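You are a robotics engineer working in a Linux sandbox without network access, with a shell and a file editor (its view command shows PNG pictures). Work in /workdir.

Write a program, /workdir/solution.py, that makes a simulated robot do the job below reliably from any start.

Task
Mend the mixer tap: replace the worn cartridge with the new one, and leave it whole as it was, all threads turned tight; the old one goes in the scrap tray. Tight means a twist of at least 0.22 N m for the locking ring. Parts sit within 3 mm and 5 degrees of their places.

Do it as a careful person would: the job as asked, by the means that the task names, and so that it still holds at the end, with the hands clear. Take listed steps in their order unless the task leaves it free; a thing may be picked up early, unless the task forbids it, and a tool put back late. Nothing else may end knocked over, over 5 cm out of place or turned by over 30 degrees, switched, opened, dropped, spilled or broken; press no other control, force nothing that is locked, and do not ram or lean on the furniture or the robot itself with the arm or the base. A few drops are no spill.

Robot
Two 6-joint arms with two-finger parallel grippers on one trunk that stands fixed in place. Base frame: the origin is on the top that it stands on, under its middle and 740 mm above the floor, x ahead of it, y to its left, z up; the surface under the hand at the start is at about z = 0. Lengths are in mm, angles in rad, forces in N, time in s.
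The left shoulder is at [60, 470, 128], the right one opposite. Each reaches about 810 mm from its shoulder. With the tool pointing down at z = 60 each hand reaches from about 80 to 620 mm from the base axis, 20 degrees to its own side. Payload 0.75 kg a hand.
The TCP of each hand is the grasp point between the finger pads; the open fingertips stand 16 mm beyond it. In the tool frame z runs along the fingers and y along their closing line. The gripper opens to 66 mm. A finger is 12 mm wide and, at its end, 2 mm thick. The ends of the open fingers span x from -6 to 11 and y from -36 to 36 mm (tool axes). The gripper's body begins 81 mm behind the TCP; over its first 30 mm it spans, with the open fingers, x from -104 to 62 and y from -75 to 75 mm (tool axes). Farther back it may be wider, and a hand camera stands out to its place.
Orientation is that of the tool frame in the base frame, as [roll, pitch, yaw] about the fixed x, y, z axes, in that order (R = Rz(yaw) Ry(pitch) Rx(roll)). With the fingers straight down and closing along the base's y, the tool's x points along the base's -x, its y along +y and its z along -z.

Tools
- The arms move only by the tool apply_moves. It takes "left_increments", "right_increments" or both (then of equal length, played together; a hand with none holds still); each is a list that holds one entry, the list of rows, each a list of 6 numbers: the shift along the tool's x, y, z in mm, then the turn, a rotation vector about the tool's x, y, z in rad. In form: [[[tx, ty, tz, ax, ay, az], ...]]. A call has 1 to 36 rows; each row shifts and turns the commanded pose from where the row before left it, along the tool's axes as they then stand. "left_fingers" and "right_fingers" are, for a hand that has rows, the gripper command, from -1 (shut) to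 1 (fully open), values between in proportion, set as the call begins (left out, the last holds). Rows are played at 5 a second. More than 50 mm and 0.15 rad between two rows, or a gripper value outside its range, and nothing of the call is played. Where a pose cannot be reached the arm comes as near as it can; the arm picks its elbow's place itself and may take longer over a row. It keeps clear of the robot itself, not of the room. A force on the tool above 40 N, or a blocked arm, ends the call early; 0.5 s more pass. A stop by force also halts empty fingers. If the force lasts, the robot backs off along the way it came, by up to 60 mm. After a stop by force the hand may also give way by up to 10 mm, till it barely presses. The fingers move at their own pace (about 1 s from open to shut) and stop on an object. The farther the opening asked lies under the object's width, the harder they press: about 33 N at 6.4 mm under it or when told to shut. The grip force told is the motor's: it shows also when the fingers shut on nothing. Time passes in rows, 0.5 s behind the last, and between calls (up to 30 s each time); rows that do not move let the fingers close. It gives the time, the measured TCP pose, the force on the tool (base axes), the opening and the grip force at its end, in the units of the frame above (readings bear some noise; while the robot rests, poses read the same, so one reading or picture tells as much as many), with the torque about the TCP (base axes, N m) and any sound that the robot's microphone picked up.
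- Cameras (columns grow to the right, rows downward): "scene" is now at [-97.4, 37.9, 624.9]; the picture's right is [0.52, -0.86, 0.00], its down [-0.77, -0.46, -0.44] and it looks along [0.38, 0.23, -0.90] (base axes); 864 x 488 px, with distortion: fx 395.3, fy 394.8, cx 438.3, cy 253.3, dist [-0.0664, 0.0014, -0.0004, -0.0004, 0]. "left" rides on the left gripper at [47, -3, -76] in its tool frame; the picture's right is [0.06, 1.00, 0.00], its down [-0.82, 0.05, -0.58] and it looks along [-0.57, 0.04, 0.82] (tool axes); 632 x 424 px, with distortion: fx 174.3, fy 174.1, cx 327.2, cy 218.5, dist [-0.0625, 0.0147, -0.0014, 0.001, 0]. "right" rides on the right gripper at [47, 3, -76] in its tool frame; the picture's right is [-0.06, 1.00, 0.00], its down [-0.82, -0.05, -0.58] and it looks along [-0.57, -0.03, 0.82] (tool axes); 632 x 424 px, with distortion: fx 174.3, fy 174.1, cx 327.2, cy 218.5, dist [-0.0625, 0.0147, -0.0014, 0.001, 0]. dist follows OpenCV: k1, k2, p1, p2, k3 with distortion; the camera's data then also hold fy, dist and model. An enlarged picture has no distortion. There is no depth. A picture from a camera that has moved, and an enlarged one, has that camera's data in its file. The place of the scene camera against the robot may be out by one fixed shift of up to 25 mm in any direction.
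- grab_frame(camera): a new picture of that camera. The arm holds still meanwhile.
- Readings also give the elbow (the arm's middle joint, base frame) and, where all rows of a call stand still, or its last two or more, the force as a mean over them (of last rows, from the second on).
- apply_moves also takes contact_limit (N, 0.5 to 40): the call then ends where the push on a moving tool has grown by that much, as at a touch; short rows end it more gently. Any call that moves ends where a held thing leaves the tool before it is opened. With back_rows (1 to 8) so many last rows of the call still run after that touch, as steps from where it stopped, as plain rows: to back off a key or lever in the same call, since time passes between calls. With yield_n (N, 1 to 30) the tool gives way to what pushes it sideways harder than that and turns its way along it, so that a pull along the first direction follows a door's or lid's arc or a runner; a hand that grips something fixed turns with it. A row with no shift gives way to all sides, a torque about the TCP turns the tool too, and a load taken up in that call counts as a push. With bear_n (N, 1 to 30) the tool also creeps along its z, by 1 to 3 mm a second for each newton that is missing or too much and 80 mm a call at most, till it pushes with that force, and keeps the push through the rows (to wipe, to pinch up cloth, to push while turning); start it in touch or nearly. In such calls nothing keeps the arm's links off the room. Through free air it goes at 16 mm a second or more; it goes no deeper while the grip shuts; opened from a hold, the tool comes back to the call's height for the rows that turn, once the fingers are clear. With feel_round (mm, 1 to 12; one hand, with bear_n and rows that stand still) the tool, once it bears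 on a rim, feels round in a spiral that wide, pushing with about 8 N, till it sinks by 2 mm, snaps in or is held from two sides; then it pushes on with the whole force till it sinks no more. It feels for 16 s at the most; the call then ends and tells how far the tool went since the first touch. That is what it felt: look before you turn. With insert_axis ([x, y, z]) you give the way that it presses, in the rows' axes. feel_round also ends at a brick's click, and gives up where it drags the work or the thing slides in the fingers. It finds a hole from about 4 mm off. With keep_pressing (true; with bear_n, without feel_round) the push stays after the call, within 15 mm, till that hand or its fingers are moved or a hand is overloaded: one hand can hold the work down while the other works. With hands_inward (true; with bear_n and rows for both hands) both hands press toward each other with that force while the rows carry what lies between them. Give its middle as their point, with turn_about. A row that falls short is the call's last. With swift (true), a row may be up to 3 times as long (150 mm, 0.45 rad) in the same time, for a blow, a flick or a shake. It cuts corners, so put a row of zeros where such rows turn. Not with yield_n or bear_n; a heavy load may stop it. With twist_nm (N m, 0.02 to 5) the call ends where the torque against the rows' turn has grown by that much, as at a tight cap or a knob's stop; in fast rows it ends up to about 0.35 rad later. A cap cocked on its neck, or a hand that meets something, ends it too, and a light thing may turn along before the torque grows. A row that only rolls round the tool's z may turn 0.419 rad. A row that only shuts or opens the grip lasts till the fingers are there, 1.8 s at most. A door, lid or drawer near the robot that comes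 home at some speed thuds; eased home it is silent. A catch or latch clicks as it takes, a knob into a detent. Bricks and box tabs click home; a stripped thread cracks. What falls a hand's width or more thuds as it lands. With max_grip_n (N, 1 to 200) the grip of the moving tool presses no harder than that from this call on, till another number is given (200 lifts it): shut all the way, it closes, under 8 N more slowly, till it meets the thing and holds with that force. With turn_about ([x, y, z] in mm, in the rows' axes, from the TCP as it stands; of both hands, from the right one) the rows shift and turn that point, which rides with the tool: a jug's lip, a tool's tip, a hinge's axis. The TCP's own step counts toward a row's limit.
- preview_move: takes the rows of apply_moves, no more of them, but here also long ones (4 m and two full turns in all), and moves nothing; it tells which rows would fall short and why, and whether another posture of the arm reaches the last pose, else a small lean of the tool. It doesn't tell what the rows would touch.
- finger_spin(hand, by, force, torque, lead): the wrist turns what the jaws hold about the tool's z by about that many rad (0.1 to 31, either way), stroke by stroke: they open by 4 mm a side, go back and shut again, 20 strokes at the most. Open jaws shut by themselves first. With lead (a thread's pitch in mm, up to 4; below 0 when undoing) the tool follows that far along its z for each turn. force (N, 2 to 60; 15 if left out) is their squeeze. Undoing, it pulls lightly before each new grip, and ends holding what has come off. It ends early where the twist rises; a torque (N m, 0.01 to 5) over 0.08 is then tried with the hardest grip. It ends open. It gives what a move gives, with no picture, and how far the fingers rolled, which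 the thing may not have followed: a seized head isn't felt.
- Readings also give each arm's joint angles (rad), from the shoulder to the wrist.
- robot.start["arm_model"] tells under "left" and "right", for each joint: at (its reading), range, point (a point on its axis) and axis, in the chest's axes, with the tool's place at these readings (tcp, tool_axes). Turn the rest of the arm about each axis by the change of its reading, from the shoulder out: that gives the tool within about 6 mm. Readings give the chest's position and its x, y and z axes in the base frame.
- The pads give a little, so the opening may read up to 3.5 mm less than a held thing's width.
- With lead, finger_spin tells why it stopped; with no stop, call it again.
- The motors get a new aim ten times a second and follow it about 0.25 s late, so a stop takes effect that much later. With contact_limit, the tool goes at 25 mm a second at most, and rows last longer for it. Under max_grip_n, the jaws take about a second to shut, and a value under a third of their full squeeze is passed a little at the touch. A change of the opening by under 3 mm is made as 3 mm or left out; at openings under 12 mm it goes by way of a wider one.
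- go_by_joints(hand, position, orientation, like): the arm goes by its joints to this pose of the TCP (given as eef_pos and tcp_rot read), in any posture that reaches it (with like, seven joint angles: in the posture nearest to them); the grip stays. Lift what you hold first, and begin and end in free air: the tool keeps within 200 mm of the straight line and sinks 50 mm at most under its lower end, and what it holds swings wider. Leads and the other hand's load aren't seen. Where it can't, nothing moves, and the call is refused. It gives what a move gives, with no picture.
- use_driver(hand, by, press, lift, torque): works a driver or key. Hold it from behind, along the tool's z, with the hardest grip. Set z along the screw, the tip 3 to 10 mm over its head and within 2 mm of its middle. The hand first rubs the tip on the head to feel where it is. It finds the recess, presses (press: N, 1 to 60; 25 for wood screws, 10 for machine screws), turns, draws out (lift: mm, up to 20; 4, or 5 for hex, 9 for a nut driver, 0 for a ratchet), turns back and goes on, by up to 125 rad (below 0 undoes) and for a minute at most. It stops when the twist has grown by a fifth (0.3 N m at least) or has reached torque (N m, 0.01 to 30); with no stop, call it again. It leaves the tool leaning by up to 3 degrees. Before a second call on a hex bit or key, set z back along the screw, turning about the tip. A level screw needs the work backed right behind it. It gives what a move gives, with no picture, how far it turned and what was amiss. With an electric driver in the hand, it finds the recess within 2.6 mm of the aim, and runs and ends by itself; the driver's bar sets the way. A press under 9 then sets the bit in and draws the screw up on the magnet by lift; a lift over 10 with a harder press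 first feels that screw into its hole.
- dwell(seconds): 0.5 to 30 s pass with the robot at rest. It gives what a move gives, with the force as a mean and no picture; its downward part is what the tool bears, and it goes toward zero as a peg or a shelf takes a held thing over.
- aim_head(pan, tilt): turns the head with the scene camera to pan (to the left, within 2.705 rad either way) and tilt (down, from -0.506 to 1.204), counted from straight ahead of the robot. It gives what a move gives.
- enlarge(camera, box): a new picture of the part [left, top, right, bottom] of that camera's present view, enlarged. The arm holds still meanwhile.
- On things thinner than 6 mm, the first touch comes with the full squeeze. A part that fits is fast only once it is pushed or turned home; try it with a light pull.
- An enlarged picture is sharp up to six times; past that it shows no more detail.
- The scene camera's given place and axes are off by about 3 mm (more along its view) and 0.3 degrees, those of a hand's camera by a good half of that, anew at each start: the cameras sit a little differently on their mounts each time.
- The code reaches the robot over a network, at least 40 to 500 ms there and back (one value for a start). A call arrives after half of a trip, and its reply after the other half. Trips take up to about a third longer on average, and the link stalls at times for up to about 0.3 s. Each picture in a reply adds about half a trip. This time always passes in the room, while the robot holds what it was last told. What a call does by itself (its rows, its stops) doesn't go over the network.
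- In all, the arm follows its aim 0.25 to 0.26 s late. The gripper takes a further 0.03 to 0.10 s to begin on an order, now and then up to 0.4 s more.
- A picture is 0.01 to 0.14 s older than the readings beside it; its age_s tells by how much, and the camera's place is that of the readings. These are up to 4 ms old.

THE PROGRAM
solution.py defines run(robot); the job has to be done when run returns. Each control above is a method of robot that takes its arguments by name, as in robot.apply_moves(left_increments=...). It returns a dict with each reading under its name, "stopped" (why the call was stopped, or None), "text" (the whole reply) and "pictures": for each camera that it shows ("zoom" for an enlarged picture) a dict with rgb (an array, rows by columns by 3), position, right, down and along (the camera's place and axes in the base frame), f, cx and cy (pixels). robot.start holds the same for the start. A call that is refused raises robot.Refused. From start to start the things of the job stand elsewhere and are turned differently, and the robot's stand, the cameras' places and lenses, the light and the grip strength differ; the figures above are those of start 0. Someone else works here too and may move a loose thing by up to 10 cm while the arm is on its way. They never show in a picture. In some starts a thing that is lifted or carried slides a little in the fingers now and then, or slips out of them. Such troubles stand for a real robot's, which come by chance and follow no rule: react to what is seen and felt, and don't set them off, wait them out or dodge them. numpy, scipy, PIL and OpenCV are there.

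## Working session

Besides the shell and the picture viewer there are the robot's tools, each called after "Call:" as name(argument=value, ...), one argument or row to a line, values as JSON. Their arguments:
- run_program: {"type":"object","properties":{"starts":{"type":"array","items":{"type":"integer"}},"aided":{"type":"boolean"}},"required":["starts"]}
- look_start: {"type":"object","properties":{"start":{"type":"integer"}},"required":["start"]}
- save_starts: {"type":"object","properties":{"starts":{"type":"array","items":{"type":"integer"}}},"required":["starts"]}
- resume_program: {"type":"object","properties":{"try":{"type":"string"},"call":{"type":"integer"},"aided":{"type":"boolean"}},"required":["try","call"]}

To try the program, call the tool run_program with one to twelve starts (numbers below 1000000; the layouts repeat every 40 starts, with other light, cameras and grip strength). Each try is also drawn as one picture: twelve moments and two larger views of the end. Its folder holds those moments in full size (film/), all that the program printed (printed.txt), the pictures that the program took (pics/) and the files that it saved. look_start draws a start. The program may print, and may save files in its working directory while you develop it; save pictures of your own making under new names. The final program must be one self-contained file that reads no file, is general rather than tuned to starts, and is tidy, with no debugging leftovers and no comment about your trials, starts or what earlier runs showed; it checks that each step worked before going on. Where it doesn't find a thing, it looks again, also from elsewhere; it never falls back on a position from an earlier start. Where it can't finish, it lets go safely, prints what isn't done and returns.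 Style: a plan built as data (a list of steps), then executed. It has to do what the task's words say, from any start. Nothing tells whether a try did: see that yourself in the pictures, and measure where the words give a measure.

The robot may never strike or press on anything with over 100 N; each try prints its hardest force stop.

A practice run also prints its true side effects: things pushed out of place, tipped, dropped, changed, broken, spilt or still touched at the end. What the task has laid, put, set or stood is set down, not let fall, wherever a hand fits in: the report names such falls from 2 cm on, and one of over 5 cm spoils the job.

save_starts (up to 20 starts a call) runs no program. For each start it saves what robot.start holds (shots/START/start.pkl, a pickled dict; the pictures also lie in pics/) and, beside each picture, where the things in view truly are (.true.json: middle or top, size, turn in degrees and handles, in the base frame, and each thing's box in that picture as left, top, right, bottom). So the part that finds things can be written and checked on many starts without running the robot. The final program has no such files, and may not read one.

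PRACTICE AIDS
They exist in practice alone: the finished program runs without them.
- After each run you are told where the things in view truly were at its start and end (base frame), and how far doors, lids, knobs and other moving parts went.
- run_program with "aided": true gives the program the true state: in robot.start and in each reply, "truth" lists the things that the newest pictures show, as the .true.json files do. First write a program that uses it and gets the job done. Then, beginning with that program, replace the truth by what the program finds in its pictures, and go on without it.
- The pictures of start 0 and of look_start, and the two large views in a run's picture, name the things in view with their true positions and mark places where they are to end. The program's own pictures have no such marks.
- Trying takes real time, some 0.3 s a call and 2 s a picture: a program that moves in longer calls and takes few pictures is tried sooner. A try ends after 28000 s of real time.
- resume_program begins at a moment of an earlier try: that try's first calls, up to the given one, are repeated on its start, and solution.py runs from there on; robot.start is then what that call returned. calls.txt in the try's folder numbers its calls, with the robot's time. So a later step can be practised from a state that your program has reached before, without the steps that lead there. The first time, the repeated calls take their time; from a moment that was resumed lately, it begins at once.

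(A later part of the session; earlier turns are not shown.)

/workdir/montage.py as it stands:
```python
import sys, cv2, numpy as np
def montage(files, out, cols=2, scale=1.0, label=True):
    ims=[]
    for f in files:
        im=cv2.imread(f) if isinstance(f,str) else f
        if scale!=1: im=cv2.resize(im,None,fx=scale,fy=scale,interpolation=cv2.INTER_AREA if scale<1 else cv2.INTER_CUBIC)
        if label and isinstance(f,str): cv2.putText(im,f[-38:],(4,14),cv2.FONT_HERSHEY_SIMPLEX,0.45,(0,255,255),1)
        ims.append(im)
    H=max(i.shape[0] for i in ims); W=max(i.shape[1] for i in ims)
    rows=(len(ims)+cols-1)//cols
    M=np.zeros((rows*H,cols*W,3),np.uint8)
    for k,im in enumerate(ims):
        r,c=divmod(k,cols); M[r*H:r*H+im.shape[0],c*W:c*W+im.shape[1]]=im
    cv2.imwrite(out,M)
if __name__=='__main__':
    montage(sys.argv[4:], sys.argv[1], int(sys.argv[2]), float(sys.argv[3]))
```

```bash
cd /workdir && ls -la . src && cat src/10_head.py src/20_poses.py src/30_hand.py
```

```text
.:
total 144
drwxr-xr-x  8 agent agent 4096 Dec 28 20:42 .
drwxr-xr-x 22 root  root  4096 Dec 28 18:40 ..
-rw-r--r--  1 agent agent 1245 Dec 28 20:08 an1.py
-rw-r--r--  1 agent agent 1310 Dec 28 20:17 an2.py
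-rw-r--r--  1 agent agent  590 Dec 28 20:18 an3.py
-rw-r--r--  1 agent agent 1454 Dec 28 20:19 an4.py
-rw-r--r--  1 agent agent 2178 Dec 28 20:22 an5.py
-rw-r--r--  1 agent agent 1014 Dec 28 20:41 an6.py
-rw-r--r--  1 agent agent 1884 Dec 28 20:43 an7.py
-rw-r--r--  1 agent agent 5199 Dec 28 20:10 ba.py
-rw-r--r--  1 agent agent 1939 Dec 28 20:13 ba2.py
-rw-r--r--  1 agent agent 6005 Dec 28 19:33 base.py
-rw-r--r--  1 agent agent  906 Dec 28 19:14 dev.py
-rw-r--r--  1 agent agent 3070 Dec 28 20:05 exp.py
-rw-r--r--  1 agent agent 1177 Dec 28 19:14 g1.py
-rw-r--r--  1 agent agent 3128 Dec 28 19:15 g2.py
-rw-r--r--  1 agent agent 1389 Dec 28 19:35 g3.py
-rw-r--r--  1 agent agent 2910 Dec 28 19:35 g4.py
-rw-r--r--  1 agent agent  391 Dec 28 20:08 lib.py
-rw-r--r--  1 agent agent 1509 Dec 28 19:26 model1.py
-rw-r--r--  1 agent agent  804 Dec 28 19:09 montage.py
-rw-r--r--  1 agent agent 1516 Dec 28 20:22 off.py
drwxr-xr-x  2 agent agent 4096 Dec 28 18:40 pics
-rw-r--r--  1 agent agent 1389 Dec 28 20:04 plot.py
-rw-r--r--  1 agent agent  621 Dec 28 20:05 rec.py
drwxr-xr-x 17 agent agent 4096 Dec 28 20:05 runs
drwxr-xr-x 22 agent agent 4096 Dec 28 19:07 shots
-rw-r--r--  1 agent agent 9696 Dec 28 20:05 solution.py
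drwxr-xr-x  2 agent agent 4096 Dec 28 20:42 src
drwxr-xr-x  3 agent agent 4096 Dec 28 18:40 start0
-rw-r--r--  1 agent agent  507 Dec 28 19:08 survey.py
drwxr-xr-x  2 agent agent 4096 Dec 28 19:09 v

src:
total 56
drwxr-xr-x 2 agent agent  4096 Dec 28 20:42 .
drwxr-xr-x 8 agent agent  4096 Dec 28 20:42 ..
-rw-r--r-- 1 agent agent   449 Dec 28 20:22 10_head.py
-rw-r--r-- 1 agent agent  1488 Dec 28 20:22 20_poses.py
-rw-r--r-- 1 agent agent 13692 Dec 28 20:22 30_hand.py
-rw-r--r-- 1 agent agent  8931 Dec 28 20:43 40_view.py
-rw-r--r-- 1 agent agent  3410 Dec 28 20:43 50_models.py
-rw-r--r-- 1 agent agent  6715 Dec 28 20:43 55_calib.py
"""Replace the worn cartridge of a mixer tap.

Lengths are in mm, angles in rad, forces in N. Poses are 4 x 4 matrices in the base frame.
The frame of a part has its origin in the middle of its foot and z up along its axis.
"""
import cv2
import numpy as np
from scipy.ndimage import gaussian_filter, gaussian_filter1d, map_coordinates
from scipy.optimize import least_squares


class Trouble(Exception):
    """A step cannot go on as planned."""


# ---------------------------------------------------------------- poses

def rotation(vector):
    return cv2.Rodrigues(np.array(vector, float))[0]


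def rotation_vector(matrix):
    return cv2.Rodrigues(np.ascontiguousarray(matrix[:3, :3]))[0].ravel()


def frame(position, axes=np.eye(3)):
    pose = np.eye(4)
    pose[:3, :3], pose[:3, 3] = axes, position
    return pose


def upright(position, yaw=0.0):
    return frame(position, rotation([0, 0, yaw]))


def pointing_down(position, yaw):
    """Tool pose with the fingers straight down and the hand camera on the side of yaw."""
    return upright(position, yaw) @ np.diag([1.0, -1.0, -1.0, 1.0])


def raised(pose, height):
    return frame([0, 0, height]) @ pose


def at_height(pose, height):
    return raised(pose, height - pose[2, 3])


def inverse(pose):
    return frame(-pose[:3, :3].T @ pose[:3, 3], pose[:3, :3].T)


def placed(pose, points):
    return np.asarray(points, float) @ pose[:3, :3].T + pose[:3, 3]


def difference(goal, pose):
    """Shift and turn, in base axes, that lead from pose to goal."""
    return np.r_[goal[:3, 3] - pose[:3, 3], rotation_vector(goal[:3, :3] @ pose[:3, :3].T)]


def yaw_of(pose):
    return np.arctan2(pose[1, 0], pose[0, 0])


def wrapped(angle, period=2 * np.pi):
    return (angle + period / 2) % period - period / 2


def length(vectors):
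    return np.linalg.norm(vectors, axis=-1)


def unit(vectors):
    return vectors / np.maximum(length(vectors), 1e-9)[..., None]


# ---------------------------------------------------------------- arms

JOINTS = [0, 1, 3, 4, 5, 6]
FINGERTIP = 16.0
POST = np.zeros(2)


class Chain:
    """Kinematics of one arm."""

    def __init__(self, model, chest):
        self.rest = np.array(model["at"])[JOINTS]
        self.points = np.array(model["point"])[JOINTS] + chest
        self.axes = unit(np.array(model["axis"])[JOINTS])
        self.low, self.high = np.array(model["range"])[JOINTS].T
        left, _, right = np.linalg.svd(np.array(model["tool_axes"]).T)
        self.tool = frame(np.array(model["tcp"]) + chest, left @ right)
        self.shoulder = self.points[0, :2]

    def forward(self, angles, with_jacobian=False):
        pose, axes, points = np.eye(4), [], []
        for axis, point, angle in zip(self.axes, self.points, angles - self.rest):
            axes.append(pose[:3, :3] @ axis)
            points.append(placed(pose, point))
            turn = rotation(axis * angle)
            pose = pose @ frame(point - turn @ point, turn)
        pose = pose @ self.tool
        if not with_jacobian:
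            return pose
        return pose, np.hstack([np.cross(axes, pose[:3, 3] - points), axes]).T

    def solve(self, goal, angles=None):
        """Joint angles for a pose, near the given ones or elbow up; None if there are none."""
        fresh = angles is None
        if fresh:
            x, y = goal[:2, 3] - self.shoulder
            angles = np.array([np.arctan2(y, x) * self.axes[0, 2], 0, 1.6, 0, 1.54, 0])
            angles[5] = wrapped(yaw_of(goal) - yaw_of(self.forward(angles)))
        for _ in range(40):
            pose, jacobian = self.forward(angles, True)
            error = difference(goal, pose)
            if length(error[:3]) < 0.01 and length(error[3:]) < 1e-4:
                return np.r_[angles[:5], wrapped(angles[5])] if fresh else angles
            step = np.linalg.lstsq(jacobian, error, rcond=None)[0]
            angles = angles + step / max(1.0, np.abs(step).max() / 0.3)
        return None

    def allows(self, angles, margin=0.02):
        return angles is not None and bool(np.all((angles > self.low + margin) & (angles < self.high - margin)))


class Hand:
    """One arm with its gripper and camera. It corrects for the joints' zero errors and friction."""

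    def __init__(self, robot, side):
        self.robot, self.side = robot, side
        self.chain = Chain(robot.start["arm_model"][side], np.array(robot.start["chest position"]))
        self.offsets = np.zeros(6)      # true joint angles less their readings
        self.bias = np.zeros(6)         # learnt part of the lead that the command needs
        self._read(robot.start)
        self.command = self.reading
        self.stated_mount = inverse(self.reading) @ stated_pose(robot.start["pictures"][side])
        self.mount = self.stated_mount  # the camera in the tool frame

    # -- state

    def _read(self, reply):
        roll, pitch, yaw = reply[self.side + "_tcp_rot"]
        axes = rotation([0, 0, yaw]) @ rotation([0, pitch, 0]) @ rotation([roll, 0, 0])
        self.reading = frame(reply[self.side + "_eef_pos"], axes)
        angles = np.array(reply[self.side + "_joint angles"])[JOINTS]
        exact = self.chain.solve(self.reading, angles)
        self.angles = angles if exact is None else exact
        self.force = np.array(reply.get(self.side + "_mean force", reply[self.side + "_force"]))
        self.twist = float(np.array(reply[self.side + "_torque"]) @ axes[:, 2])
        self.width = reply[self.side + "_gripper_width"]
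        self.stopped = reply.get("stopped")

    @property
    def tool(self):
        return self.chain.forward(self.angles + self.offsets)

    def angles_for(self, goal, near=None):
        angles = self.chain.solve(goal, None if near is None else near + self.offsets)
        return None if angles is None else angles - self.offsets

    def reaches(self, goal, margin=0.04):
        return self.chain.allows(self.angles_for(goal), margin)

    def yaw_for(self, place, wrist):
        """The yaw that the tool has over a place when its last joint stands at wrist."""
        x, y = np.asarray(place)[:2] - self.chain.shoulder
        return np.arctan2(y, x) + np.pi + wrist + self.offsets[5]

    # -- pictures

    def look(self, points=None):
        """A picture of the hand camera; enlarged around the points if there are any."""
        if points is None:
            picture = self.robot.grab_frame(camera=self.side)["pictures"][self.side]
        else:
            whole = View(self.robot.start["pictures"][self.side], self.tool @ self.mount)
            picture = self.robot.enlarge(camera=self.side, box=whole.box_round(points))["pictures"]["zoom"]
        angles = self.chain.solve(stated_pose(picture) @ inverse(self.stated_mount), self.angles)
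        view = View(picture, None)
        view.angles = self.angles if angles is None else angles
        view.pose = self.camera_at(view.angles)
        return view

    def camera_at(self, angles):
        return self.chain.forward(angles + self.offsets) @ self.mount

    # -- moves

    def _rows(self, commands):
        rows, last = [], self.command
        for command in commands:
            step = inverse(last) @ command
            turn = rotation_vector(step)
            parts = int(max(length(step[:3, 3]) / 49, length(turn) / 0.148)) + 1
            for part in range(parts):
                shift = rotation(-turn * part / parts) @ step[:3, 3] / parts
                rows.append(np.r_[shift, turn / parts].tolist())
            last = command
        return rows

    def _play(self, rows, **options):
        for first in range(0, len(rows), 36):
            batch = rows[first:first + 36]
            self._read(self.robot.apply_moves(**{self.side + "_increments": [batch]}, **options))
            if self.stopped:
                self.command = self.reading
                return False
            for row in batch:
                self.command = self.command @ frame(row[:3], rotation(row[3:]))
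        return True

    def _lead(self, directions, angles):
        """How far the command must run ahead of joints that move in these directions."""
        load = 0.035 * (length(self.chain.forward(angles)[:2, 3] - self.chain.shoulder) - 250)
        friction = np.array([2.5, 11.5 + load, 8, 2, 3.5, 2.5])
        return self.bias + (directions * friction - [0, 6.5 + load, 0, 0, 0, 0]) / 1000

    def _commands(self, path):
        steps = np.diff([self.angles, *path], axis=0)
        return [self.chain.forward(angles + self._lead(np.tanh(step / 0.002), angles))
                for angles, step in zip(path, steps)]

    def follow(self, path):
        """Go through a list of joint angles. False if the move was stopped."""
        before = path[-2] if len(path) > 1 else self.angles
        if not self._play(self._rows(self._commands(path))):
            return False
        self._learn(np.where(np.abs(path[-1] - before) > 0.004, np.sign(path[-1] - before), 0), 0.4)
        return True

    def _lag(self):
        aim = self.chain.solve(self.command, self.angles)
        return self._lead(np.zeros(6), self.angles) if aim is None else aim - self.angles

    def _learn(self, directions, gain):
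        surprise = np.clip(self._lag() - self._lead(directions, self.angles), -0.01, 0.01)
        self.bias = self.bias + gain * np.abs(directions) * surprise

    def _posture(self, pose, wrist):
        """Joint angles for a pose on the way; far out the tool leans as much as it has to."""
        outward = unit(np.r_[pose[:2, 3] - self.chain.shoulder, 0])
        for lean in np.arange(0, 0.6, 0.03):
            angles = self.angles_for(frame(pose[:3, 3], rotation(np.cross(outward, [0, 0, lean])) @ pose[:3, :3]))
            if angles is not None and self.chain.allows(np.r_[angles[:5], 0], 0.05):
                return np.r_[angles[:5], wrist]
        raise Trouble("the %s arm cannot reach there" % self.side)

    def line(self, goal, step):
        """Joint angles along the straight way to a nearby pose."""
        start, angles, path = self.tool, self.angles, []
        change = difference(goal, start)
        count = int(max(length(change[:3]) / step, length(change[3:]) / 0.12)) + 1
        for share in np.arange(1, count + 1) / count:
            pose = frame(start[:3, 3] + share * change[:3], rotation(share * change[3:]) @ start[:3, :3])
            angles = self.angles_for(pose, angles)
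            if angles is None:
                raise Trouble("the %s arm cannot reach there" % self.side)
            path.append(angles)
        return path

    def move(self, goal, step=15):
        return self.follow(self.line(goal, step))

    def route(self, goal, height, berth):
        """Joint angles for going up to height, across round the camera post, and down to the goal."""
        start, final = self.tool, self.angles_for(goal)
        if not self.chain.allows(final):
            raise Trouble("the %s arm cannot reach there" % self.side)
        here, there = start[:2, 3], goal[:2, 3]
        first, last = max(height, start[2, 3]), max(height, goal[2, 3])
        path = [self._posture(at_height(start, z), self.angles[5]) for z in spaced(start[2, 3], first, 30)]
        count = int(max(length(there - here) / 30, abs(last - first) / 30, abs(final[5] - self.angles[5]) / 0.135)) + 1
        for share in np.arange(0, count + 1) / count:
            place = here + (there - here) * share
            for centre, room in ((POST, berth), (self.chain.shoulder, 220)):
                ends = min(length(here - centre) + 450 * share, length(there - centre) + 450 * (1 - share), room)
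                place = centre + unit(place - centre) * max(length(place - centre), ends)
            pose = frame(np.r_[place, first + (last - first) * share], goal[:3, :3])
            path.append(self._posture(pose, self.angles[5] + (final[5] - self.angles[5]) * share))
        path += [self._posture(at_height(goal, z), final[5]) for z in [last, *spaced(last, goal[2, 3], 25)][:-1]]
        return path + [final]

    def travel(self, goal, height):
        for berth in (170, 230):
            path = self.route(goal, height, berth)
            if min(length(self.chain.forward(angles)[:2, 3] - POST) for angles in path) > 200:
                break
            rows = self._rows(self._commands(path)[1::len(path) // 30 + 1])[:36]
            if "every row is in reach" in self.robot.preview_move(**{self.side + "_increments": [rows]})["text"]:
                break
        if not self.follow(path):
            raise Trouble("the %s arm was stopped on its way (%s)" % (self.side, self.stopped))

    def nudge(self, change, learn=True):
        """Ask the joints for one small change, each from the edge of its friction."""
        directions = np.sign(change) * (np.abs(change) > np.array([0.8, 1.2, 1.2, 1.2, 1.2, 3]) / 1000)
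        lag, lead, before = self._lag(), self._lead(directions, self.angles), self.angles
        lead = np.where((directions == 0) | (directions * (lag - lead) > 0), lag, lead)
        free = self._play(self._rows([self.chain.forward(before + np.abs(directions) * change + lead)]))
        if free and learn:
            self._learn(directions * ((self.angles - before) * directions > 0.0015), 0.6)
        return free

    def settle(self, goal, across=0.5, along=1.5, tries=7):
        """Bring the tool exactly to a nearby pose. The wrist takes up the last of the error."""
        for _ in range(tries):
            pose, jacobian = self.chain.forward(self.angles + self.offsets, True)
            error = difference(goal, pose)
            aside, level = length(error[:2]), abs(error[2]) < along
            if aside < across and level and length(error[3:]) < 0.012:
                break
            change = np.linalg.solve(jacobian, error)
            if aside < 1.5 and level and length(error[3:]) < 0.008:
                change = np.r_[0, 0, 0, np.linalg.solve(jacobian[[0, 1, 5], 3:], error[[0, 1, 5]])]
            if not self.nudge(change):
                raise Trouble("the %s hand met something" % self.side)

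    def lower(self, goal, step=2.5, push=7.0):
        """Go down to a pose in small steps. True if the tool met that push before it got there."""
        free_force = 6.0
        for _ in range(int(max(0, self.tool[2, 3] - goal[2, 3]) / step) + 12):
            pose, jacobian = self.chain.forward(self.angles + self.offsets, True)
            error = difference(goal, pose)
            if error[2] > -0.7:
                return False
            error[2] = max(error[2], -step)
            if not self.nudge(np.linalg.solve(jacobian, error), learn=self.force[2] < free_force + 3):
                return True
            if self.force[2] > free_force + push:
                return True
        return True

    def relax(self):
        """Take the push out of the joints and leave the tool where it is."""
        self._play(self._rows([self.chain.forward(self.angles + self._lead(np.zeros(6), self.angles))]))

    def roll(self, angle, advance=0.0, pace=0.35, **options):
        """Turn about the tool's axis (clockwise from above) while going along it."""
        count = int(abs(angle) / pace) + 1
        return self._play([[0, 0, advance / count, 0, 0, angle / count]] * count, **options)

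    def fingers(self, opening):
        self._play([[0.0] * 6], **{self.side + "_fingers": float(np.clip(opening / 33 - 1, -1, 1))})
        return self.width


def spaced(start, end, step):
    """Even steps from start, which is left out, to end."""
    count = int(np.ceil(abs(end - start) / step - 0.01))
    return list(np.linspace(start, end, count + 1)[1:])
```

```bash
cd /workdir && cat src/40_view.py src/50_models.py src/55_calib.py
```

```text
# ---------------------------------------------------------------- pictures

def stated_pose(picture):
    left, _, right = np.linalg.svd(np.column_stack([picture[axis] for axis in ("right", "down", "along")]))
    return frame(picture["position"], left @ right)


class View:
    """A picture with its lens and the pose of its camera."""

    def __init__(self, picture, pose):
        self.rgb, self.pose, self.angles = picture["rgb"], pose, None
        self.focal = np.array([picture["f"], picture.get("fy", picture["f"])])
        self.centre = np.array([picture["cx"], picture["cy"]])
        self.distortion = np.array(picture.get("dist", np.zeros(5)), float)
        self.size = np.array(self.rgb.shape[1::-1])

    def pixels(self, points, camera=None):
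        """Where points appear; those behind or far beside the camera land outside the picture."""
        local = placed(inverse(self.pose if camera is None else camera), points)
        depth = np.maximum(local[..., 2], 1e-3)
        x, y = local[..., 0] / depth, local[..., 1] / depth
        k1, k2, p1, p2, _ = self.distortion
        square = np.minimum(x * x + y * y, 6)
        gain = 1 + k1 * square + k2 * square * square
        bent = np.stack([x * gain + 2 * p1 * x * y + p2 * (square + 2 * x * x),
                         y * gain + p1 * (square + 2 * y * y) + 2 * p2 * x * y], -1)
        return np.clip(self.centre + self.focal * bent, -1e4, 1e4)

    def on_level(self, pixels, height):
        """The points of a level plane that these pixels show."""
        flat = ((np.reshape(pixels, (-1, 1, 2)) - self.centre) / self.focal).astype(float)
        flat = cv2.undistortPoints(flat, np.eye(3), self.distortion)[:, 0]
        rays = np.column_stack([flat, np.ones(len(flat))]) @ self.pose[:3, :3].T
        return self.pose[:3, 3] + rays * ((height - self.pose[2, 3]) / np.minimum(rays[:, 2:], -1e-3))

    def box_round(self, points):
        pixels = np.clip(self.pixels(points), 0, self.size)
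        low, high = pixels.min(0), pixels.max(0)
        half = self.size / 2 * np.clip(((high - low + 8) / self.size).max(), 1 / 6, 1)
        middle = np.clip((low + high) / 2, half, self.size - half)
        return [int(round(edge)) for edge in np.r_[middle - half, middle + half]]

    def read(self, image, points):
        """The values of an image at the places where points appear; NaN outside it."""
        return sample(image, self.pixels(points))

    def wood(self):
        """The log colour of the table top, which serves as the white balance."""
        log = np.log(cv2.GaussianBlur(self.rgb.astype(np.float32), (0, 0), 0.8) + 4)
        red, yellow = log[..., 0] - log[..., 1], log[..., 1] - log[..., 2]
        likely = (log[..., 1] > 4.1) & (yellow > 0.16) & (yellow < 0.6) & (self.rgb.max(2) < 250)
        votes, reds, yellows = np.histogram2d(red[likely], yellow[likely], [60, 44], [[0, 0.6], [0.16, 0.6]],
                                              weights=(np.exp(log[..., 1]) * yellow)[likely] ** 2)
        row, column = np.unravel_index(gaussian_filter(votes, 2).argmax(), votes.shape)
        alike = likely & (np.hypot(red - reds[row], yellow - yellows[column]) < 0.06)
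        if alike.sum() < 500:
            raise Trouble("the table top is not in sight")
        return np.median(log[alike], axis=0)

    def colours(self, wood, blur=0.8):
        return Colours(np.log(cv2.GaussianBlur(self.rgb.astype(np.float32), (0, 0), blur) + 4) - wood)


class Colours:
    """How much redder, yellower and lighter than the table top each pixel is, and what it may show."""

    def __init__(self, log):
        self.log = log
        self.redness, self.yellowness, self.light = log[..., 0] - log[..., 1], log[..., 1] - log[..., 2], log[..., 1]
        self.dark = self.light < -1.1
        self.blue = (self.redness + self.yellowness < -0.85) & (self.light > -1.8)
        self.red = (self.redness > 0.35) & (self.yellowness < 0.1) & (log[..., 0] > -1.2)
        self.brass = (self.yellowness > 0.28) & (self.redness < 0.35) & (self.light > -1.6)
        self.grey = (self.yellowness < -0.13) & ~self.blue & ~self.red
        self.wood = ~(self.dark | self.blue | self.red | self.brass | self.grey)


def sample(image, pixels):
    return map_coordinates(image.astype(np.float32, copy=False), [pixels[..., 1], pixels[..., 0]], order=1, cval=np.nan)


class Plan:
    """A grid over a level plane, for maps seen from above."""

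    def __init__(self, middle, reach, cell, height):
        axis = np.arange(-reach, reach + cell / 2, cell)
        x, y = np.meshgrid(axis + middle[0], axis + middle[1])
        self.points, self.cell = np.dstack([x, y, np.full(x.shape, float(height))]), cell

    def map(self, view, image):
        return np.nan_to_num(view.read(image, self.points)).astype(np.float32)

    def rectangle(self, half, yaw, reach):
        """A stencil of a rectangle turned by yaw, in a square of the given reach."""
        axis = np.arange(-(reach // self.cell), reach // self.cell + 1) * self.cell
        x, y = np.meshgrid(axis, axis)
        along, across = x * np.cos(yaw) + y * np.sin(yaw), y * np.cos(yaw) - x * np.sin(yaw)
        return ((np.abs(along) < half[0]) & (np.abs(across) < half[1])).astype(np.float32)

    def best_rectangle(self, inside, outside, half, band, yaws):
        """The pose and score of the rectangle with the most of one map in it and of the other round it."""
        best, reach = (None, -np.inf), length(np.add(half, band))
        for yaw in yaws:
            core = self.rectangle(half, yaw, reach)
            rim = self.rectangle(np.add(half, band), yaw, reach) - core
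            score = sum(cv2.filter2D(image, -1, stencil / stencil.sum(), borderType=cv2.BORDER_CONSTANT)
                        for image, stencil in ((inside, core), (outside, rim)))
            if score.max() > best[1]:
                best = upright(self.points[np.unravel_index(score.argmax(), score.shape)], yaw), score.max()
        return best


class Edges:
    """Points on the edges of a model, each with the edge's direction, matched to a picture."""

    def __init__(self, view, camera, points, tangents, channels, reach, least, signed=False):
        """camera is the camera's pose in the model's frame. Looks for the strongest step within reach pixels.

        With signed, only a rise of the one channel toward the right of the edge's direction counts.
        """
        centres = view.pixels(points, camera)
        along = unit(view.pixels(points + 0.1 * tangents, camera) - centres)
        normals = np.column_stack([-along[:, 1], along[:, 0]])
        offsets = np.arange(-reach - 4, reach + 4.01, 0.5)
        lines = centres[:, None] + offsets[:, None] * normals[:, None]
        profiles = np.array([sum(sample(channel, lines + side * along[:, None]) for side in (-2.5, -0.8, 0.8, 2.5)) / 4
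                             for channel in channels])
        slopes = gaussian_filter1d(np.nan_to_num(profiles), 2.4, axis=2, order=1) * 6
        strength = (slopes[0] if signed else np.sqrt((slopes ** 2).sum(0)))[:, 7:-7]
        offsets, rows = offsets[7:-7], np.arange(len(points))
        peaks = (strength[:, 1:-1] >= strength[:, :-2]) & (strength[:, 1:-1] >= strength[:, 2:])
        worth = peaks * np.minimum(strength[:, 1:-1], 4 * least + 0.1 * strength[:, 1:-1])
        best = 1 + (worth * (1 - 0.6 * np.abs(offsets[1:-1]) / reach)).argmax(1)
        before, peak, after = (strength[rows, best + side] for side in (-1, 0, 1))
        fine = 0.25 * (before - after) / np.minimum(before - 2 * peak + after, -1e-6)
        self.inside = np.isfinite(profiles).all((0, 2))
        self.found = self.inside & (peak > least) & peaks[rows, best - 1]
        self.view, self.points, self.normals = view, points[self.found], normals[self.found]
        self.targets = (centres + (offsets[best] + fine)[:, None] * normals)[self.found]

    def misses(self, camera):
        """How far, in pixels, each matched point lies from its edge."""
        return ((self.view.pixels(self.points, camera) - self.targets) * self.normals).sum(1)


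class Spot:
    """A point of a model matched to a pixel. It counts as much as several points on edges."""

    def __init__(self, view, point, pixel):
        self.view, self.point, self.pixel = view, point, pixel

    def misses(self, camera):
        return np.tile(self.view.pixels(self.point, camera) - self.pixel, 15)


def polyline(corners, spacing):
    """Points along a chain of straight edges, clear of the corners, and their directions."""
    points, tangents = [], []
    for start, end in zip(np.array(corners[:-1], float), np.array(corners[1:], float)):
        count = max(2, int(length(end - start) / spacing))
        points.append(start + (end - start) * ((np.arange(count) + 1) / (count + 1))[:, None])
        tangents.append(np.tile(unit(end - start), (count, 1)))
    return np.vstack(points), np.vstack(tangents)


# ---------------------------------------------------------------- shapes

BLOCK = np.array([85.0, 75.0])      # half sizes of the stone block, along and across the spout
BLOCK_TOP = 40.0
RING_SEAT, CARTRIDGE_SEAT, LEVER_SEAT = 129.0, 112.0, 155.0
HUB_TOP = 190.0
MARK_PITCH = 6.0                    # from the middle of the red square to that of the blue one
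RING_DRUM = (26.0, 1.0, 23.0)       # radius, foot and top of a round outline


def finger_outline(width, beyond=(22, 30)):
    """The corners of the outline of each fingertip as the hand camera sees it, in the tool frame."""
    outer, inner = beyond
    one = np.array([[8.3 + 0.21 * outer, 2 + 0.41 * outer, FINGERTIP - outer], [8.3, 2, FINGERTIP], [8.3, 0, FINGERTIP],
                    [-1.35, 0, FINGERTIP], [-1.35 - 0.17 * inner, 0, FINGERTIP - inner]]) + [0, width / 2, 0]
    return one, one[::-1] * [1, -1, 1]


def finger_edges(width):
    chains = [polyline(corners[k:k + 2], 1.0) for corners in finger_outline(width) for k in range(4)
              if length(corners[k] - corners[k + 1]) > 3]
    return tuple(np.vstack(part) for part in zip(*chains))


def finger_mask(view, hand):
    """The pixels that the fingers cover, with a margin."""
    mask = np.zeros(view.rgb.shape[:2], np.uint8)
    for corners, side in zip(finger_outline(hand.width, (60, 80)), (1, -1)):
        ring = np.vstack([corners, [10, side * 90, -60]])
        points = np.vstack([np.linspace(a, b, 12) for a, b in zip(ring, np.roll(ring, -1, 0))])
        cv2.fillPoly(mask, [view.pixels(points, hand.mount).round().astype(np.int32)], 1)
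    size = 2 * int(view.focal[0] / 130) + 3
    return cv2.dilate(mask, np.ones((size, size), np.uint8))


def arc(radius, height, start, end, spacing):
    angles = np.linspace(start, end, max(3, int(radius * abs(end - start) / spacing)) + 2)[1:-1]
    cos, sin, flat = np.cos(angles), np.sin(angles), np.zeros(len(angles))
    return (np.column_stack([radius * cos, radius * sin, flat + height]),
            np.column_stack([-sin, cos, flat]) * np.sign(end - start))


def drum_outline(drum, eye, spacing=1.5):
    """The outline of an upright cylinder seen from an eye above it, running anticlockwise."""
    radius, foot, top = drum
    facing, half = np.arctan2(eye[1], eye[0]), np.arccos(min(1.0, radius / max(length(eye[:2]), 1e-6)))
    chains = [arc(radius, top, facing + half, facing + 2 * np.pi - half, spacing)]
    if half > 0.2:
        first, last = (radius * np.array([np.cos(angle), np.sin(angle)]) for angle in (facing - half, facing + half))
        chains += [polyline([[*first, top], [*first, foot]], 1.5 * spacing),
                   arc(radius, foot, facing - half, facing + half, spacing),
                   polyline([[*last, foot], [*last, top]], 1.5 * spacing)]
    return tuple(np.vstack(part) for part in zip(*chains))


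def hidden(points, eye, drums):
    """Which points lie behind one of the drums as seen from an eye above them."""
    covered = np.zeros(len(points), bool)
    for radius, foot, top in drums:
        slope = (eye - points)[:, :2] / (eye - points)[:, 2:]
        nearest = points[:, 2] - (points[:, :2] * slope).sum(1) / np.maximum((slope ** 2).sum(1), 1e-9)
        height = np.clip(nearest, np.maximum(foot, points[:, 2]), top)
        covered |= (points[:, 2] < top) & (length(points[:, :2] + slope * (height - points[:, 2])[:, None]) < radius)
    return covered


# ---------------------------------------------------------------- the tap and the arm's errors

def find_block(view, wood):
    """The tap's place and long axis from a picture of the whole table, or None."""
    colours = view.colours(wood)
    size = max(1.0, view.focal[0] / 130)
    rough = cv2.GaussianBlur(np.abs(colours.light - cv2.GaussianBlur(colours.light, (0, 0), 1.5 * size)), (0, 0), 1.5 * size)
    mean = cv2.GaussianBlur(colours.light, (0, 0), 2 * size)
    stone = colours.grey * np.clip(rough / 0.15, 0, 1) * np.clip((0.1 - mean) / 0.3, 0, 1) * (mean > -1.25)
    plan = Plan([250, 0], 560, 5, BLOCK_TOP)
    pose, score = plan.best_rectangle(plan.map(view, stone), 0.7 * plan.map(view, colours.wood), BLOCK, 25,
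                                      np.radians(np.arange(0, 180, 10)))
    return at_height(pose, 0) if score > 1.0 else None


def blobs(mask, least=4):
    """The connected parts of a mask, as arrays of pixels, largest first."""
    count, labels, stats, _ = cv2.connectedComponentsWithStats(mask.astype(np.uint8))
    order = [k for k in 1 + np.argsort(-stats[1:, 4]) if stats[k, 4] >= least][:40]
    return [np.argwhere(labels == k)[:, ::-1].astype(float) for k in order]


def find_mark(view, colours, near, reach):
    """The pixels of the red and of the blue square on the lever's hub near a point, or None."""
    spots = []
    for mask in (colours.red, colours.redness + colours.yellowness < -0.7):
        spots.append([])
        for blob in blobs(mask):
            ground = view.on_level(blob, near[2])
            size = ground.std(0)
            if length(ground.mean(0) - near) < reach and 0.8 < size[:2].min() and size.max() < 3.5:
                spots[-1].append((blob.mean(0), ground.mean(0)))
    pairs = [(abs(length(hot[1] - cold[1]) - MARK_PITCH), hot[0], cold[0]) for hot in spots[0] for cold in spots[1]]
    best = min(pairs, key=lambda pair: pair[0], default=None)
    return np.array(best[1:]) if best is not None and best[0] < 2.5 else None


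class Calibration:
    """Finds the arm's zero errors, its camera's true mount and the tap's pose in one fit.

    The landmarks are the fingertips, the edges of the block and the hot and cold mark on the lever.
    """

    SPREAD = np.array([0.004, 0.004, 0.05, 0.05, 0.07] + [2.0] * 3 + [0.003] * 3 + [100.0, 100.0, 1.0])

    def __init__(self, hand):
        self.hand, self.values, self.origin = hand, np.zeros(14), np.eye(4)
        self.fingers, self.sights = [], []

    def _mount(self, values):
        return frame(values[5:8]) @ self.hand.stated_mount @ frame([0, 0, 0], rotation(values[8:11]))

    def _tap(self, values):
        return self.origin @ upright([*values[11:13], 0], values[13])

    def _camera(self, view, values):
        """The camera's pose in the tap's frame."""
        tool = self.hand.chain.forward(view.angles + np.r_[0, values[:5]])
        return inverse(self._tap(values)) @ tool @ self._mount(values)

    @property
    def tap(self):
        return self._tap(self.values)

    def _fit(self, scale):
        def misses(values):
            parts = [edges.misses(self._mount(values)) for edges in self.fingers]
            for sight in self.sights:
                camera = self._camera(sight["view"], values)
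                parts += [edges.misses(camera) for edges in sight["edges"]]
            pixels = np.concatenate(parts) / scale
            return np.r_[0.4 * np.sign(pixels) * np.sqrt(np.log1p(pixels ** 2)), values / self.SPREAD]
        self.values = least_squares(misses, self.values, x_scale=self.SPREAD, max_nfev=15).x
        self.hand.offsets, self.hand.mount = np.r_[0, self.values[:5]], self._mount(self.values)

    def add_fingers(self, view):
        """True if the fingertips were seen clearly."""
        light = np.log(view.rgb.mean(2, dtype=np.float32) + 20)
        points, tangents = finger_edges(self.hand.width)
        for reach in (11, 5, 2, 1):
            self.fingers = [Edges(view, self._mount(self.values), points, tangents, [light],
                                  reach * view.focal[0] / 174, 0.15, signed=True)]
            self._fit(reach / 2 + 0.3)
        return np.sum(np.abs(self.fingers[0].misses(self.hand.mount)) < 1.2) > 0.6 * len(points)

    def _match(self, sight, reach):
        view = sight["view"]
        camera = self._camera(view, self.values)
        corners = np.column_stack([BLOCK * [[1, 1], [-1, 1], [-1, -1], [1, -1], [1, 1]], np.full(5, BLOCK_TOP)])
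        points, tangents = polyline(corners, 4.0)
        clear = (sample(sight["mask"], view.pixels(points, camera)) == 0) & ~hidden(points, camera[:3, 3], [(27, BLOCK_TOP, HUB_TOP)])
        sight["edges"] = [Edges(view, camera, points[clear], tangents[clear], [sight["warmth"]], reach, 0.06, signed=True),
                          sight["mark"]]

    def add_tap(self, view, wood):
        """Add a picture from above the whole tap. False if it does not show the tap."""
        colours, mask = view.colours(wood), finger_mask(view, self.hand)
        mark = find_mark(view, colours, placed(self.tap, [0, 0, HUB_TOP]), 55 if not self.sights else 15)
        if mark is None:
            return False
        if not self.sights:
            hot, cold = view.on_level(mark, HUB_TOP)
            yaw = np.arctan2(*(cold - hot)[1::-1]) - np.pi / 2
            plan = Plan((hot + cold) / 2, 160, 2, BLOCK_TOP)
            seen = plan.map(view, 1.0 - mask)
            stone, table = (seen * (plan.map(view, image) - 0.5) for image in (colours.grey, colours.wood))
            pose, score = plan.best_rectangle(stone, table, BLOCK, 16, yaw + np.radians(np.arange(-14, 15, 2)))
            if score < 0.4:
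                return False
            self.origin = at_height(pose, 0)
        plain = view.rgb.astype(np.float32) / np.exp(wood)
        sight = {"view": view, "mask": mask, "warmth": plain[..., 0] - 0.72 * plain[..., 2],
                 "mark": Spot(view, [0, 0, HUB_TOP], mark.mean(0))}
        self.sights.append(sight)
        sight["edges"] = [sight["mark"]]
        if len(self.sights) > 1:
            self._fit(4)
        for reach in (30, 12, 6, 3):
            for each in self.sights if reach < 10 else [sight]:
                self._match(each, reach)
            self._fit(reach / 4)
        return True

    def agreement(self):
        """For each picture, how many points of the block lie on their edges and how far off the mark is."""
        cameras = [self._camera(sight["view"], self.values) for sight in self.sights]
        return np.array([[np.sum(np.abs(sight["edges"][0].misses(camera)) < 1.5), np.abs(sight["mark"].misses(camera)).max()]
                         for sight, camera in zip(self.sights, cameras)])
```

```bash
cd /workdir && cat off.py an7.py rec.py; cat exp.py
```

```text
"""offline helpers: loads the program's parts into this namespace"""
import glob,json,pickle,sys,os
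for _f in sorted(glob.glob('/workdir/src/[1-8]*.py')): exec(compile(open(_f).read(),_f,'exec'))
from plot import panel,save
from montage import montage
np.set_printoptions(precision=2, suppress=True, linewidth=190)
def load(path):
    path=path.replace('.png','').replace('.json',''); d=json.load(open(path+'.json')); d['rgb']=cv2.imread(path+'.png')[:,:,::-1].copy(); return d
def recs(run):
    out=[]; f=open(f'/workdir/runs/{run}/rec.pkl','rb')
    while True:
        try: out.append(pickle.load(f))
        except (EOFError,pickle.UnpicklingError): return out
class Stub:
    def __init__(s,start): s.start=start
def shot(s): return pickle.load(open(f'/workdir/shots/{s}/start.pkl','rb'))
def things(s): return {t['name']:t for c in ('scene','left','right') for t in json.load(open(f'/workdir/shots/{s}/pics/000_{c}.true.json'))['things']}
def draw(view,sets,box=None,scale=1.5,gamma=0.7,text=''):
    x0,y0,x1,y1=box or (0,0,*view.size); c=cv2.resize(view.rgb[y0:y1,x0:x1,::-1],None,fx=scale,fy=scale,interpolation=cv2.INTER_CUBIC); c=np.clip(255*(c/255.)**gamma,0,255).astype(np.uint8)
    for uv,col in zip(sets,[(0,255,0),(0,0,255),(255,0,255),(255,255,0),(0,255,255)]*5):
        for u,v in (np.reshape(uv,(-1,2))-[x0,y0]+.5)*scale-.5:
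            if 0<=u<c.shape[1] and 0<=v<c.shape[0]: cv2.circle(c,(int(round(u)),int(round(v))),1,col,-1)
    cv2.putText(c,text,(4,16),0,0.5,(0,255,255),1)
    return c
from off import *
import time
for s in range(20):
    st=shot(s); T=things(s); pic=st['pictures']['scene']; v=View(pic,stated_pose(pic)); p=find_block(v,v.wood()); print(None if p is None else p[:2,3]-T['locking ring']['centre'][:2],end='')
print()
D=recs('013_start1'); st=D[0][2]; st['pictures']=shot(1)['pictures']; h=Hand(Stub(st),'left'); h.width=65.5
cal=Calibration(h)
def mk(pic,q):
    v=View(pic,None); v.angles=h.chain.solve(stated_pose(pic)@inverse(h.stated_mount),q); v.pose=h.camera_at(v.angles); return v
v=View(load(sorted(glob.glob('runs/013_start1/pics/*zoom.png'))[-1]),None); print(cal.add_fingers(v),cal.values[5:8])
ims=[]; cal.origin=upright([140,120,0])
for i,k in enumerate((0,2,4,6,7,8,9,12,14)):
    rd,pic=pickle.load(open(f'runs/005_start1/obs{k:02d}.pkl','rb')); v=mk(pic,np.array(rd['left_joint angles'])[JOINTS]); t=time.time()
    ok=cal.add_tap(v,v.wood())
    print(k,rd['left_eef_pos'],v.angles[5].round(2),ok,np.degrees(cal.values[:5]),cal.values[5:8],np.degrees(cal.values[8:11]),cal.tap[:2,3],np.degrees(yaw_of(cal.tap)).round(2),cal.agreement()[-1],round(time.time()-t,1))
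for s in cal.sights:
    c=cal._camera(s['view'],cal.values); s['view'].rgb=(s['view'].rgb*(1-0.5*s['mask'][...,None]*np.array([0,1,1]))).astype(np.uint8)
    ims.append(draw(s['view'],[np.vstack([s['view'].pixels(e.points,c) for e in s['edges'][:1]]),np.vstack([e.targets for e in s['edges'][:1]])],scale=1))
montage(ims,'v/a.png',3)

print(cal.agreement().T); print(np.median(abs(cal.fingers[0].misses(h.mount))))
for s in cal.sights:
    v=s['view']; v.pose=h.camera_at(v.angles); print(s['mark'].misses(cal._camera(v,cal.values))[:2], np.median(s['edges'][0].misses(cal._camera(v,cal.values))).round(2))
cal.fingers=[]; cal._fit(0.7); print('no fingers',np.degrees(cal.values[:5]),cal.values[5:8],np.degrees(cal.values[8:11]),cal.tap[:2,3]); print(cal.agreement().T)

class Rec:
    """dev only: records every call and reply"""
    def __init__(s,robot):
        s._r=robot; s.start=robot.start; s.Refused=robot.Refused; s.f=open('rec.pkl','wb'); s.note=None; s.keep('start',{},robot.start)
    def keep(s,name,kw,r):
        d={k:v for k,v in r.items() if k!='pictures'}
        d['pictures']={c:{k:v for k,v in p.items() if k!='rgb'} for c,p in r.get('pictures',{}).items()}
        pickle.dump((name,kw,d,s.note),s.f); s.f.flush(); s.note=None
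    def __getattr__(s,name):
        def call(**kw):
            r=getattr(s._r,name)(**kw); s.keep(name,kw,r); return r
        return call
def run(robot):
    robot=Rec(robot)
    T=truth(robot.start); c=np.array(T['locking ring']['centre']); ty=np.radians(T['locking ring']['yaw'])
    a=Arm(robot,'left'); rng=np.random.default_rng(int(abs(a.p[0])*10))
    print(robot.preview_move(left_increments=[[[0,0,0,0,0,0]]]))
    S=np.array([60,470.]); spout=-np.array([np.cos(ty),np.sin(ty)])
    things=[np.array(T[n]['centre'][:2]) for n in ('new cartridge','scrap tray') if n in T]
    def go(p,R,**k):
        rows=a.rows(p,R,k.pop('step',40),0.14,k.pop('hold',0))
        for i in range(0,len(rows),36):
            robot.note=(np.array(p,float),R); r=robot.apply_moves(left_increments=[rows[i:i+36]],**k); a.take(r)
        a.cp=np.array(p,float); a.cR=R
        if r['stopped']: print(r['text']); raise SystemExit
    poses=[]
    while len(poses)<22:
        p=np.r_[c[:2]+rng.uniform(-330,330,2),rng.uniform(100,300)]; d=c[:2]-p[:2]; r=np.linalg.norm(p[:2]-S)
        if not 230<r<510 or not 60<np.linalg.norm(d)<330 or np.linalg.norm(p[:2])<190 or p[0]<40: continue
        if ty<0 and p[0]>c[0]+50: continue
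        s=np.clip((p[:2]-c[:2])@spout,0,190); near=np.linalg.norm(p[:2]-c[:2]-s*spout)
        if near<140 and p[2]<245: continue
        yaw=np.arctan2(-d[1],-d[0])+rng.uniform(-0.3,0.3)
        R=rv(np.r_[rng.normal(0,0.12,2)*(len(poses)%2),0])@down(yaw)
        az=np.arctan2(*(p[:2]-S)[::-1]); q0=a.q.copy(); q0[0]=-az; q0[5]=((yaw-az)%(2*np.pi))-np.pi
        q=a.k.ik(p,R,q0); q[5]=(q[5]+np.pi)%(2*np.pi)-np.pi
        qh=a.k.ik([p[0],p[1],max(p[2],240)],R,q)
        if any((x<a.k.lim[:,0]+0.08).any() or (x>a.k.lim[:,1]-0.02).any() for x in (q,qh)): continue
        poses.append((q[5],p,R,q))
    poses.sort(key=lambda t:t[0]*(1 if a.q[5]<0 else -1))
    for i,(_,p,R,q) in enumerate(poses):
        if a.cp[2]<240: go([*a.cp[:2],240],a.cR)
        q0=a.k.ik(a.cp,a.cR,a.q); q1=a.k.ik([p[0],p[1],max(p[2],240)],R,q)
        n=int(np.ceil(np.abs((q1-q0)*[2,2,2,1,1,1]).max()/1.5))
        for j in range(1,n+1):
            P,Q,_=a.k.fk(q0+(q1-q0)*j/n); go([P[0],P[1],max(P[2],240)],Q)
        go(p,R,hold=2)
        pic=robot.grab_frame(camera='left')['pictures']['left']
        C=np.array([[x,y,40] for x in(-95,95) for y in(-105,105)]+[[0,0,215]])+[c[0],c[1],0]; uv=proj(pic,C); lo=uv.min(0)-10; hi=uv.max(0)+10
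        m=(lo+hi)/2; h=max(hi[0]-lo[0],(hi[1]-lo[1])*1.5)/2
        try: robot.enlarge(camera='left',box=[int(max(0,m[0]-h)),int(max(0,m[1]-h/1.5)),int(min(632,m[0]+h)),int(min(424,m[1]+h/1.5))])
        except Exception as e: print(e)
        if i%7==3:
            q0=a.k.ik(a.cp,a.cR,a.q); amp=np.array([10,35,25,10,12,15])*1e-3
            for t in range(24):
                ph=(t+1)/24+np.array([0,0,0.5,0,0.5,0]); tri=np.arcsin(np.sin(2*np.pi*ph))*2/np.pi
                P,Q,_=a.k.fk(q0+amp*tri); go(P,Q,hold=0)
    go(a.cp,a.cR,hold=6,left_fingers=-1); robot.enlarge(camera='left',box=[270,170,376,241]); robot.grab_frame(camera='left')
    go(a.cp,a.cR,hold=6,left_fingers=1); robot.enlarge(camera='left',box=[230,140,420,267]); robot.grab_frame(camera='left')
```

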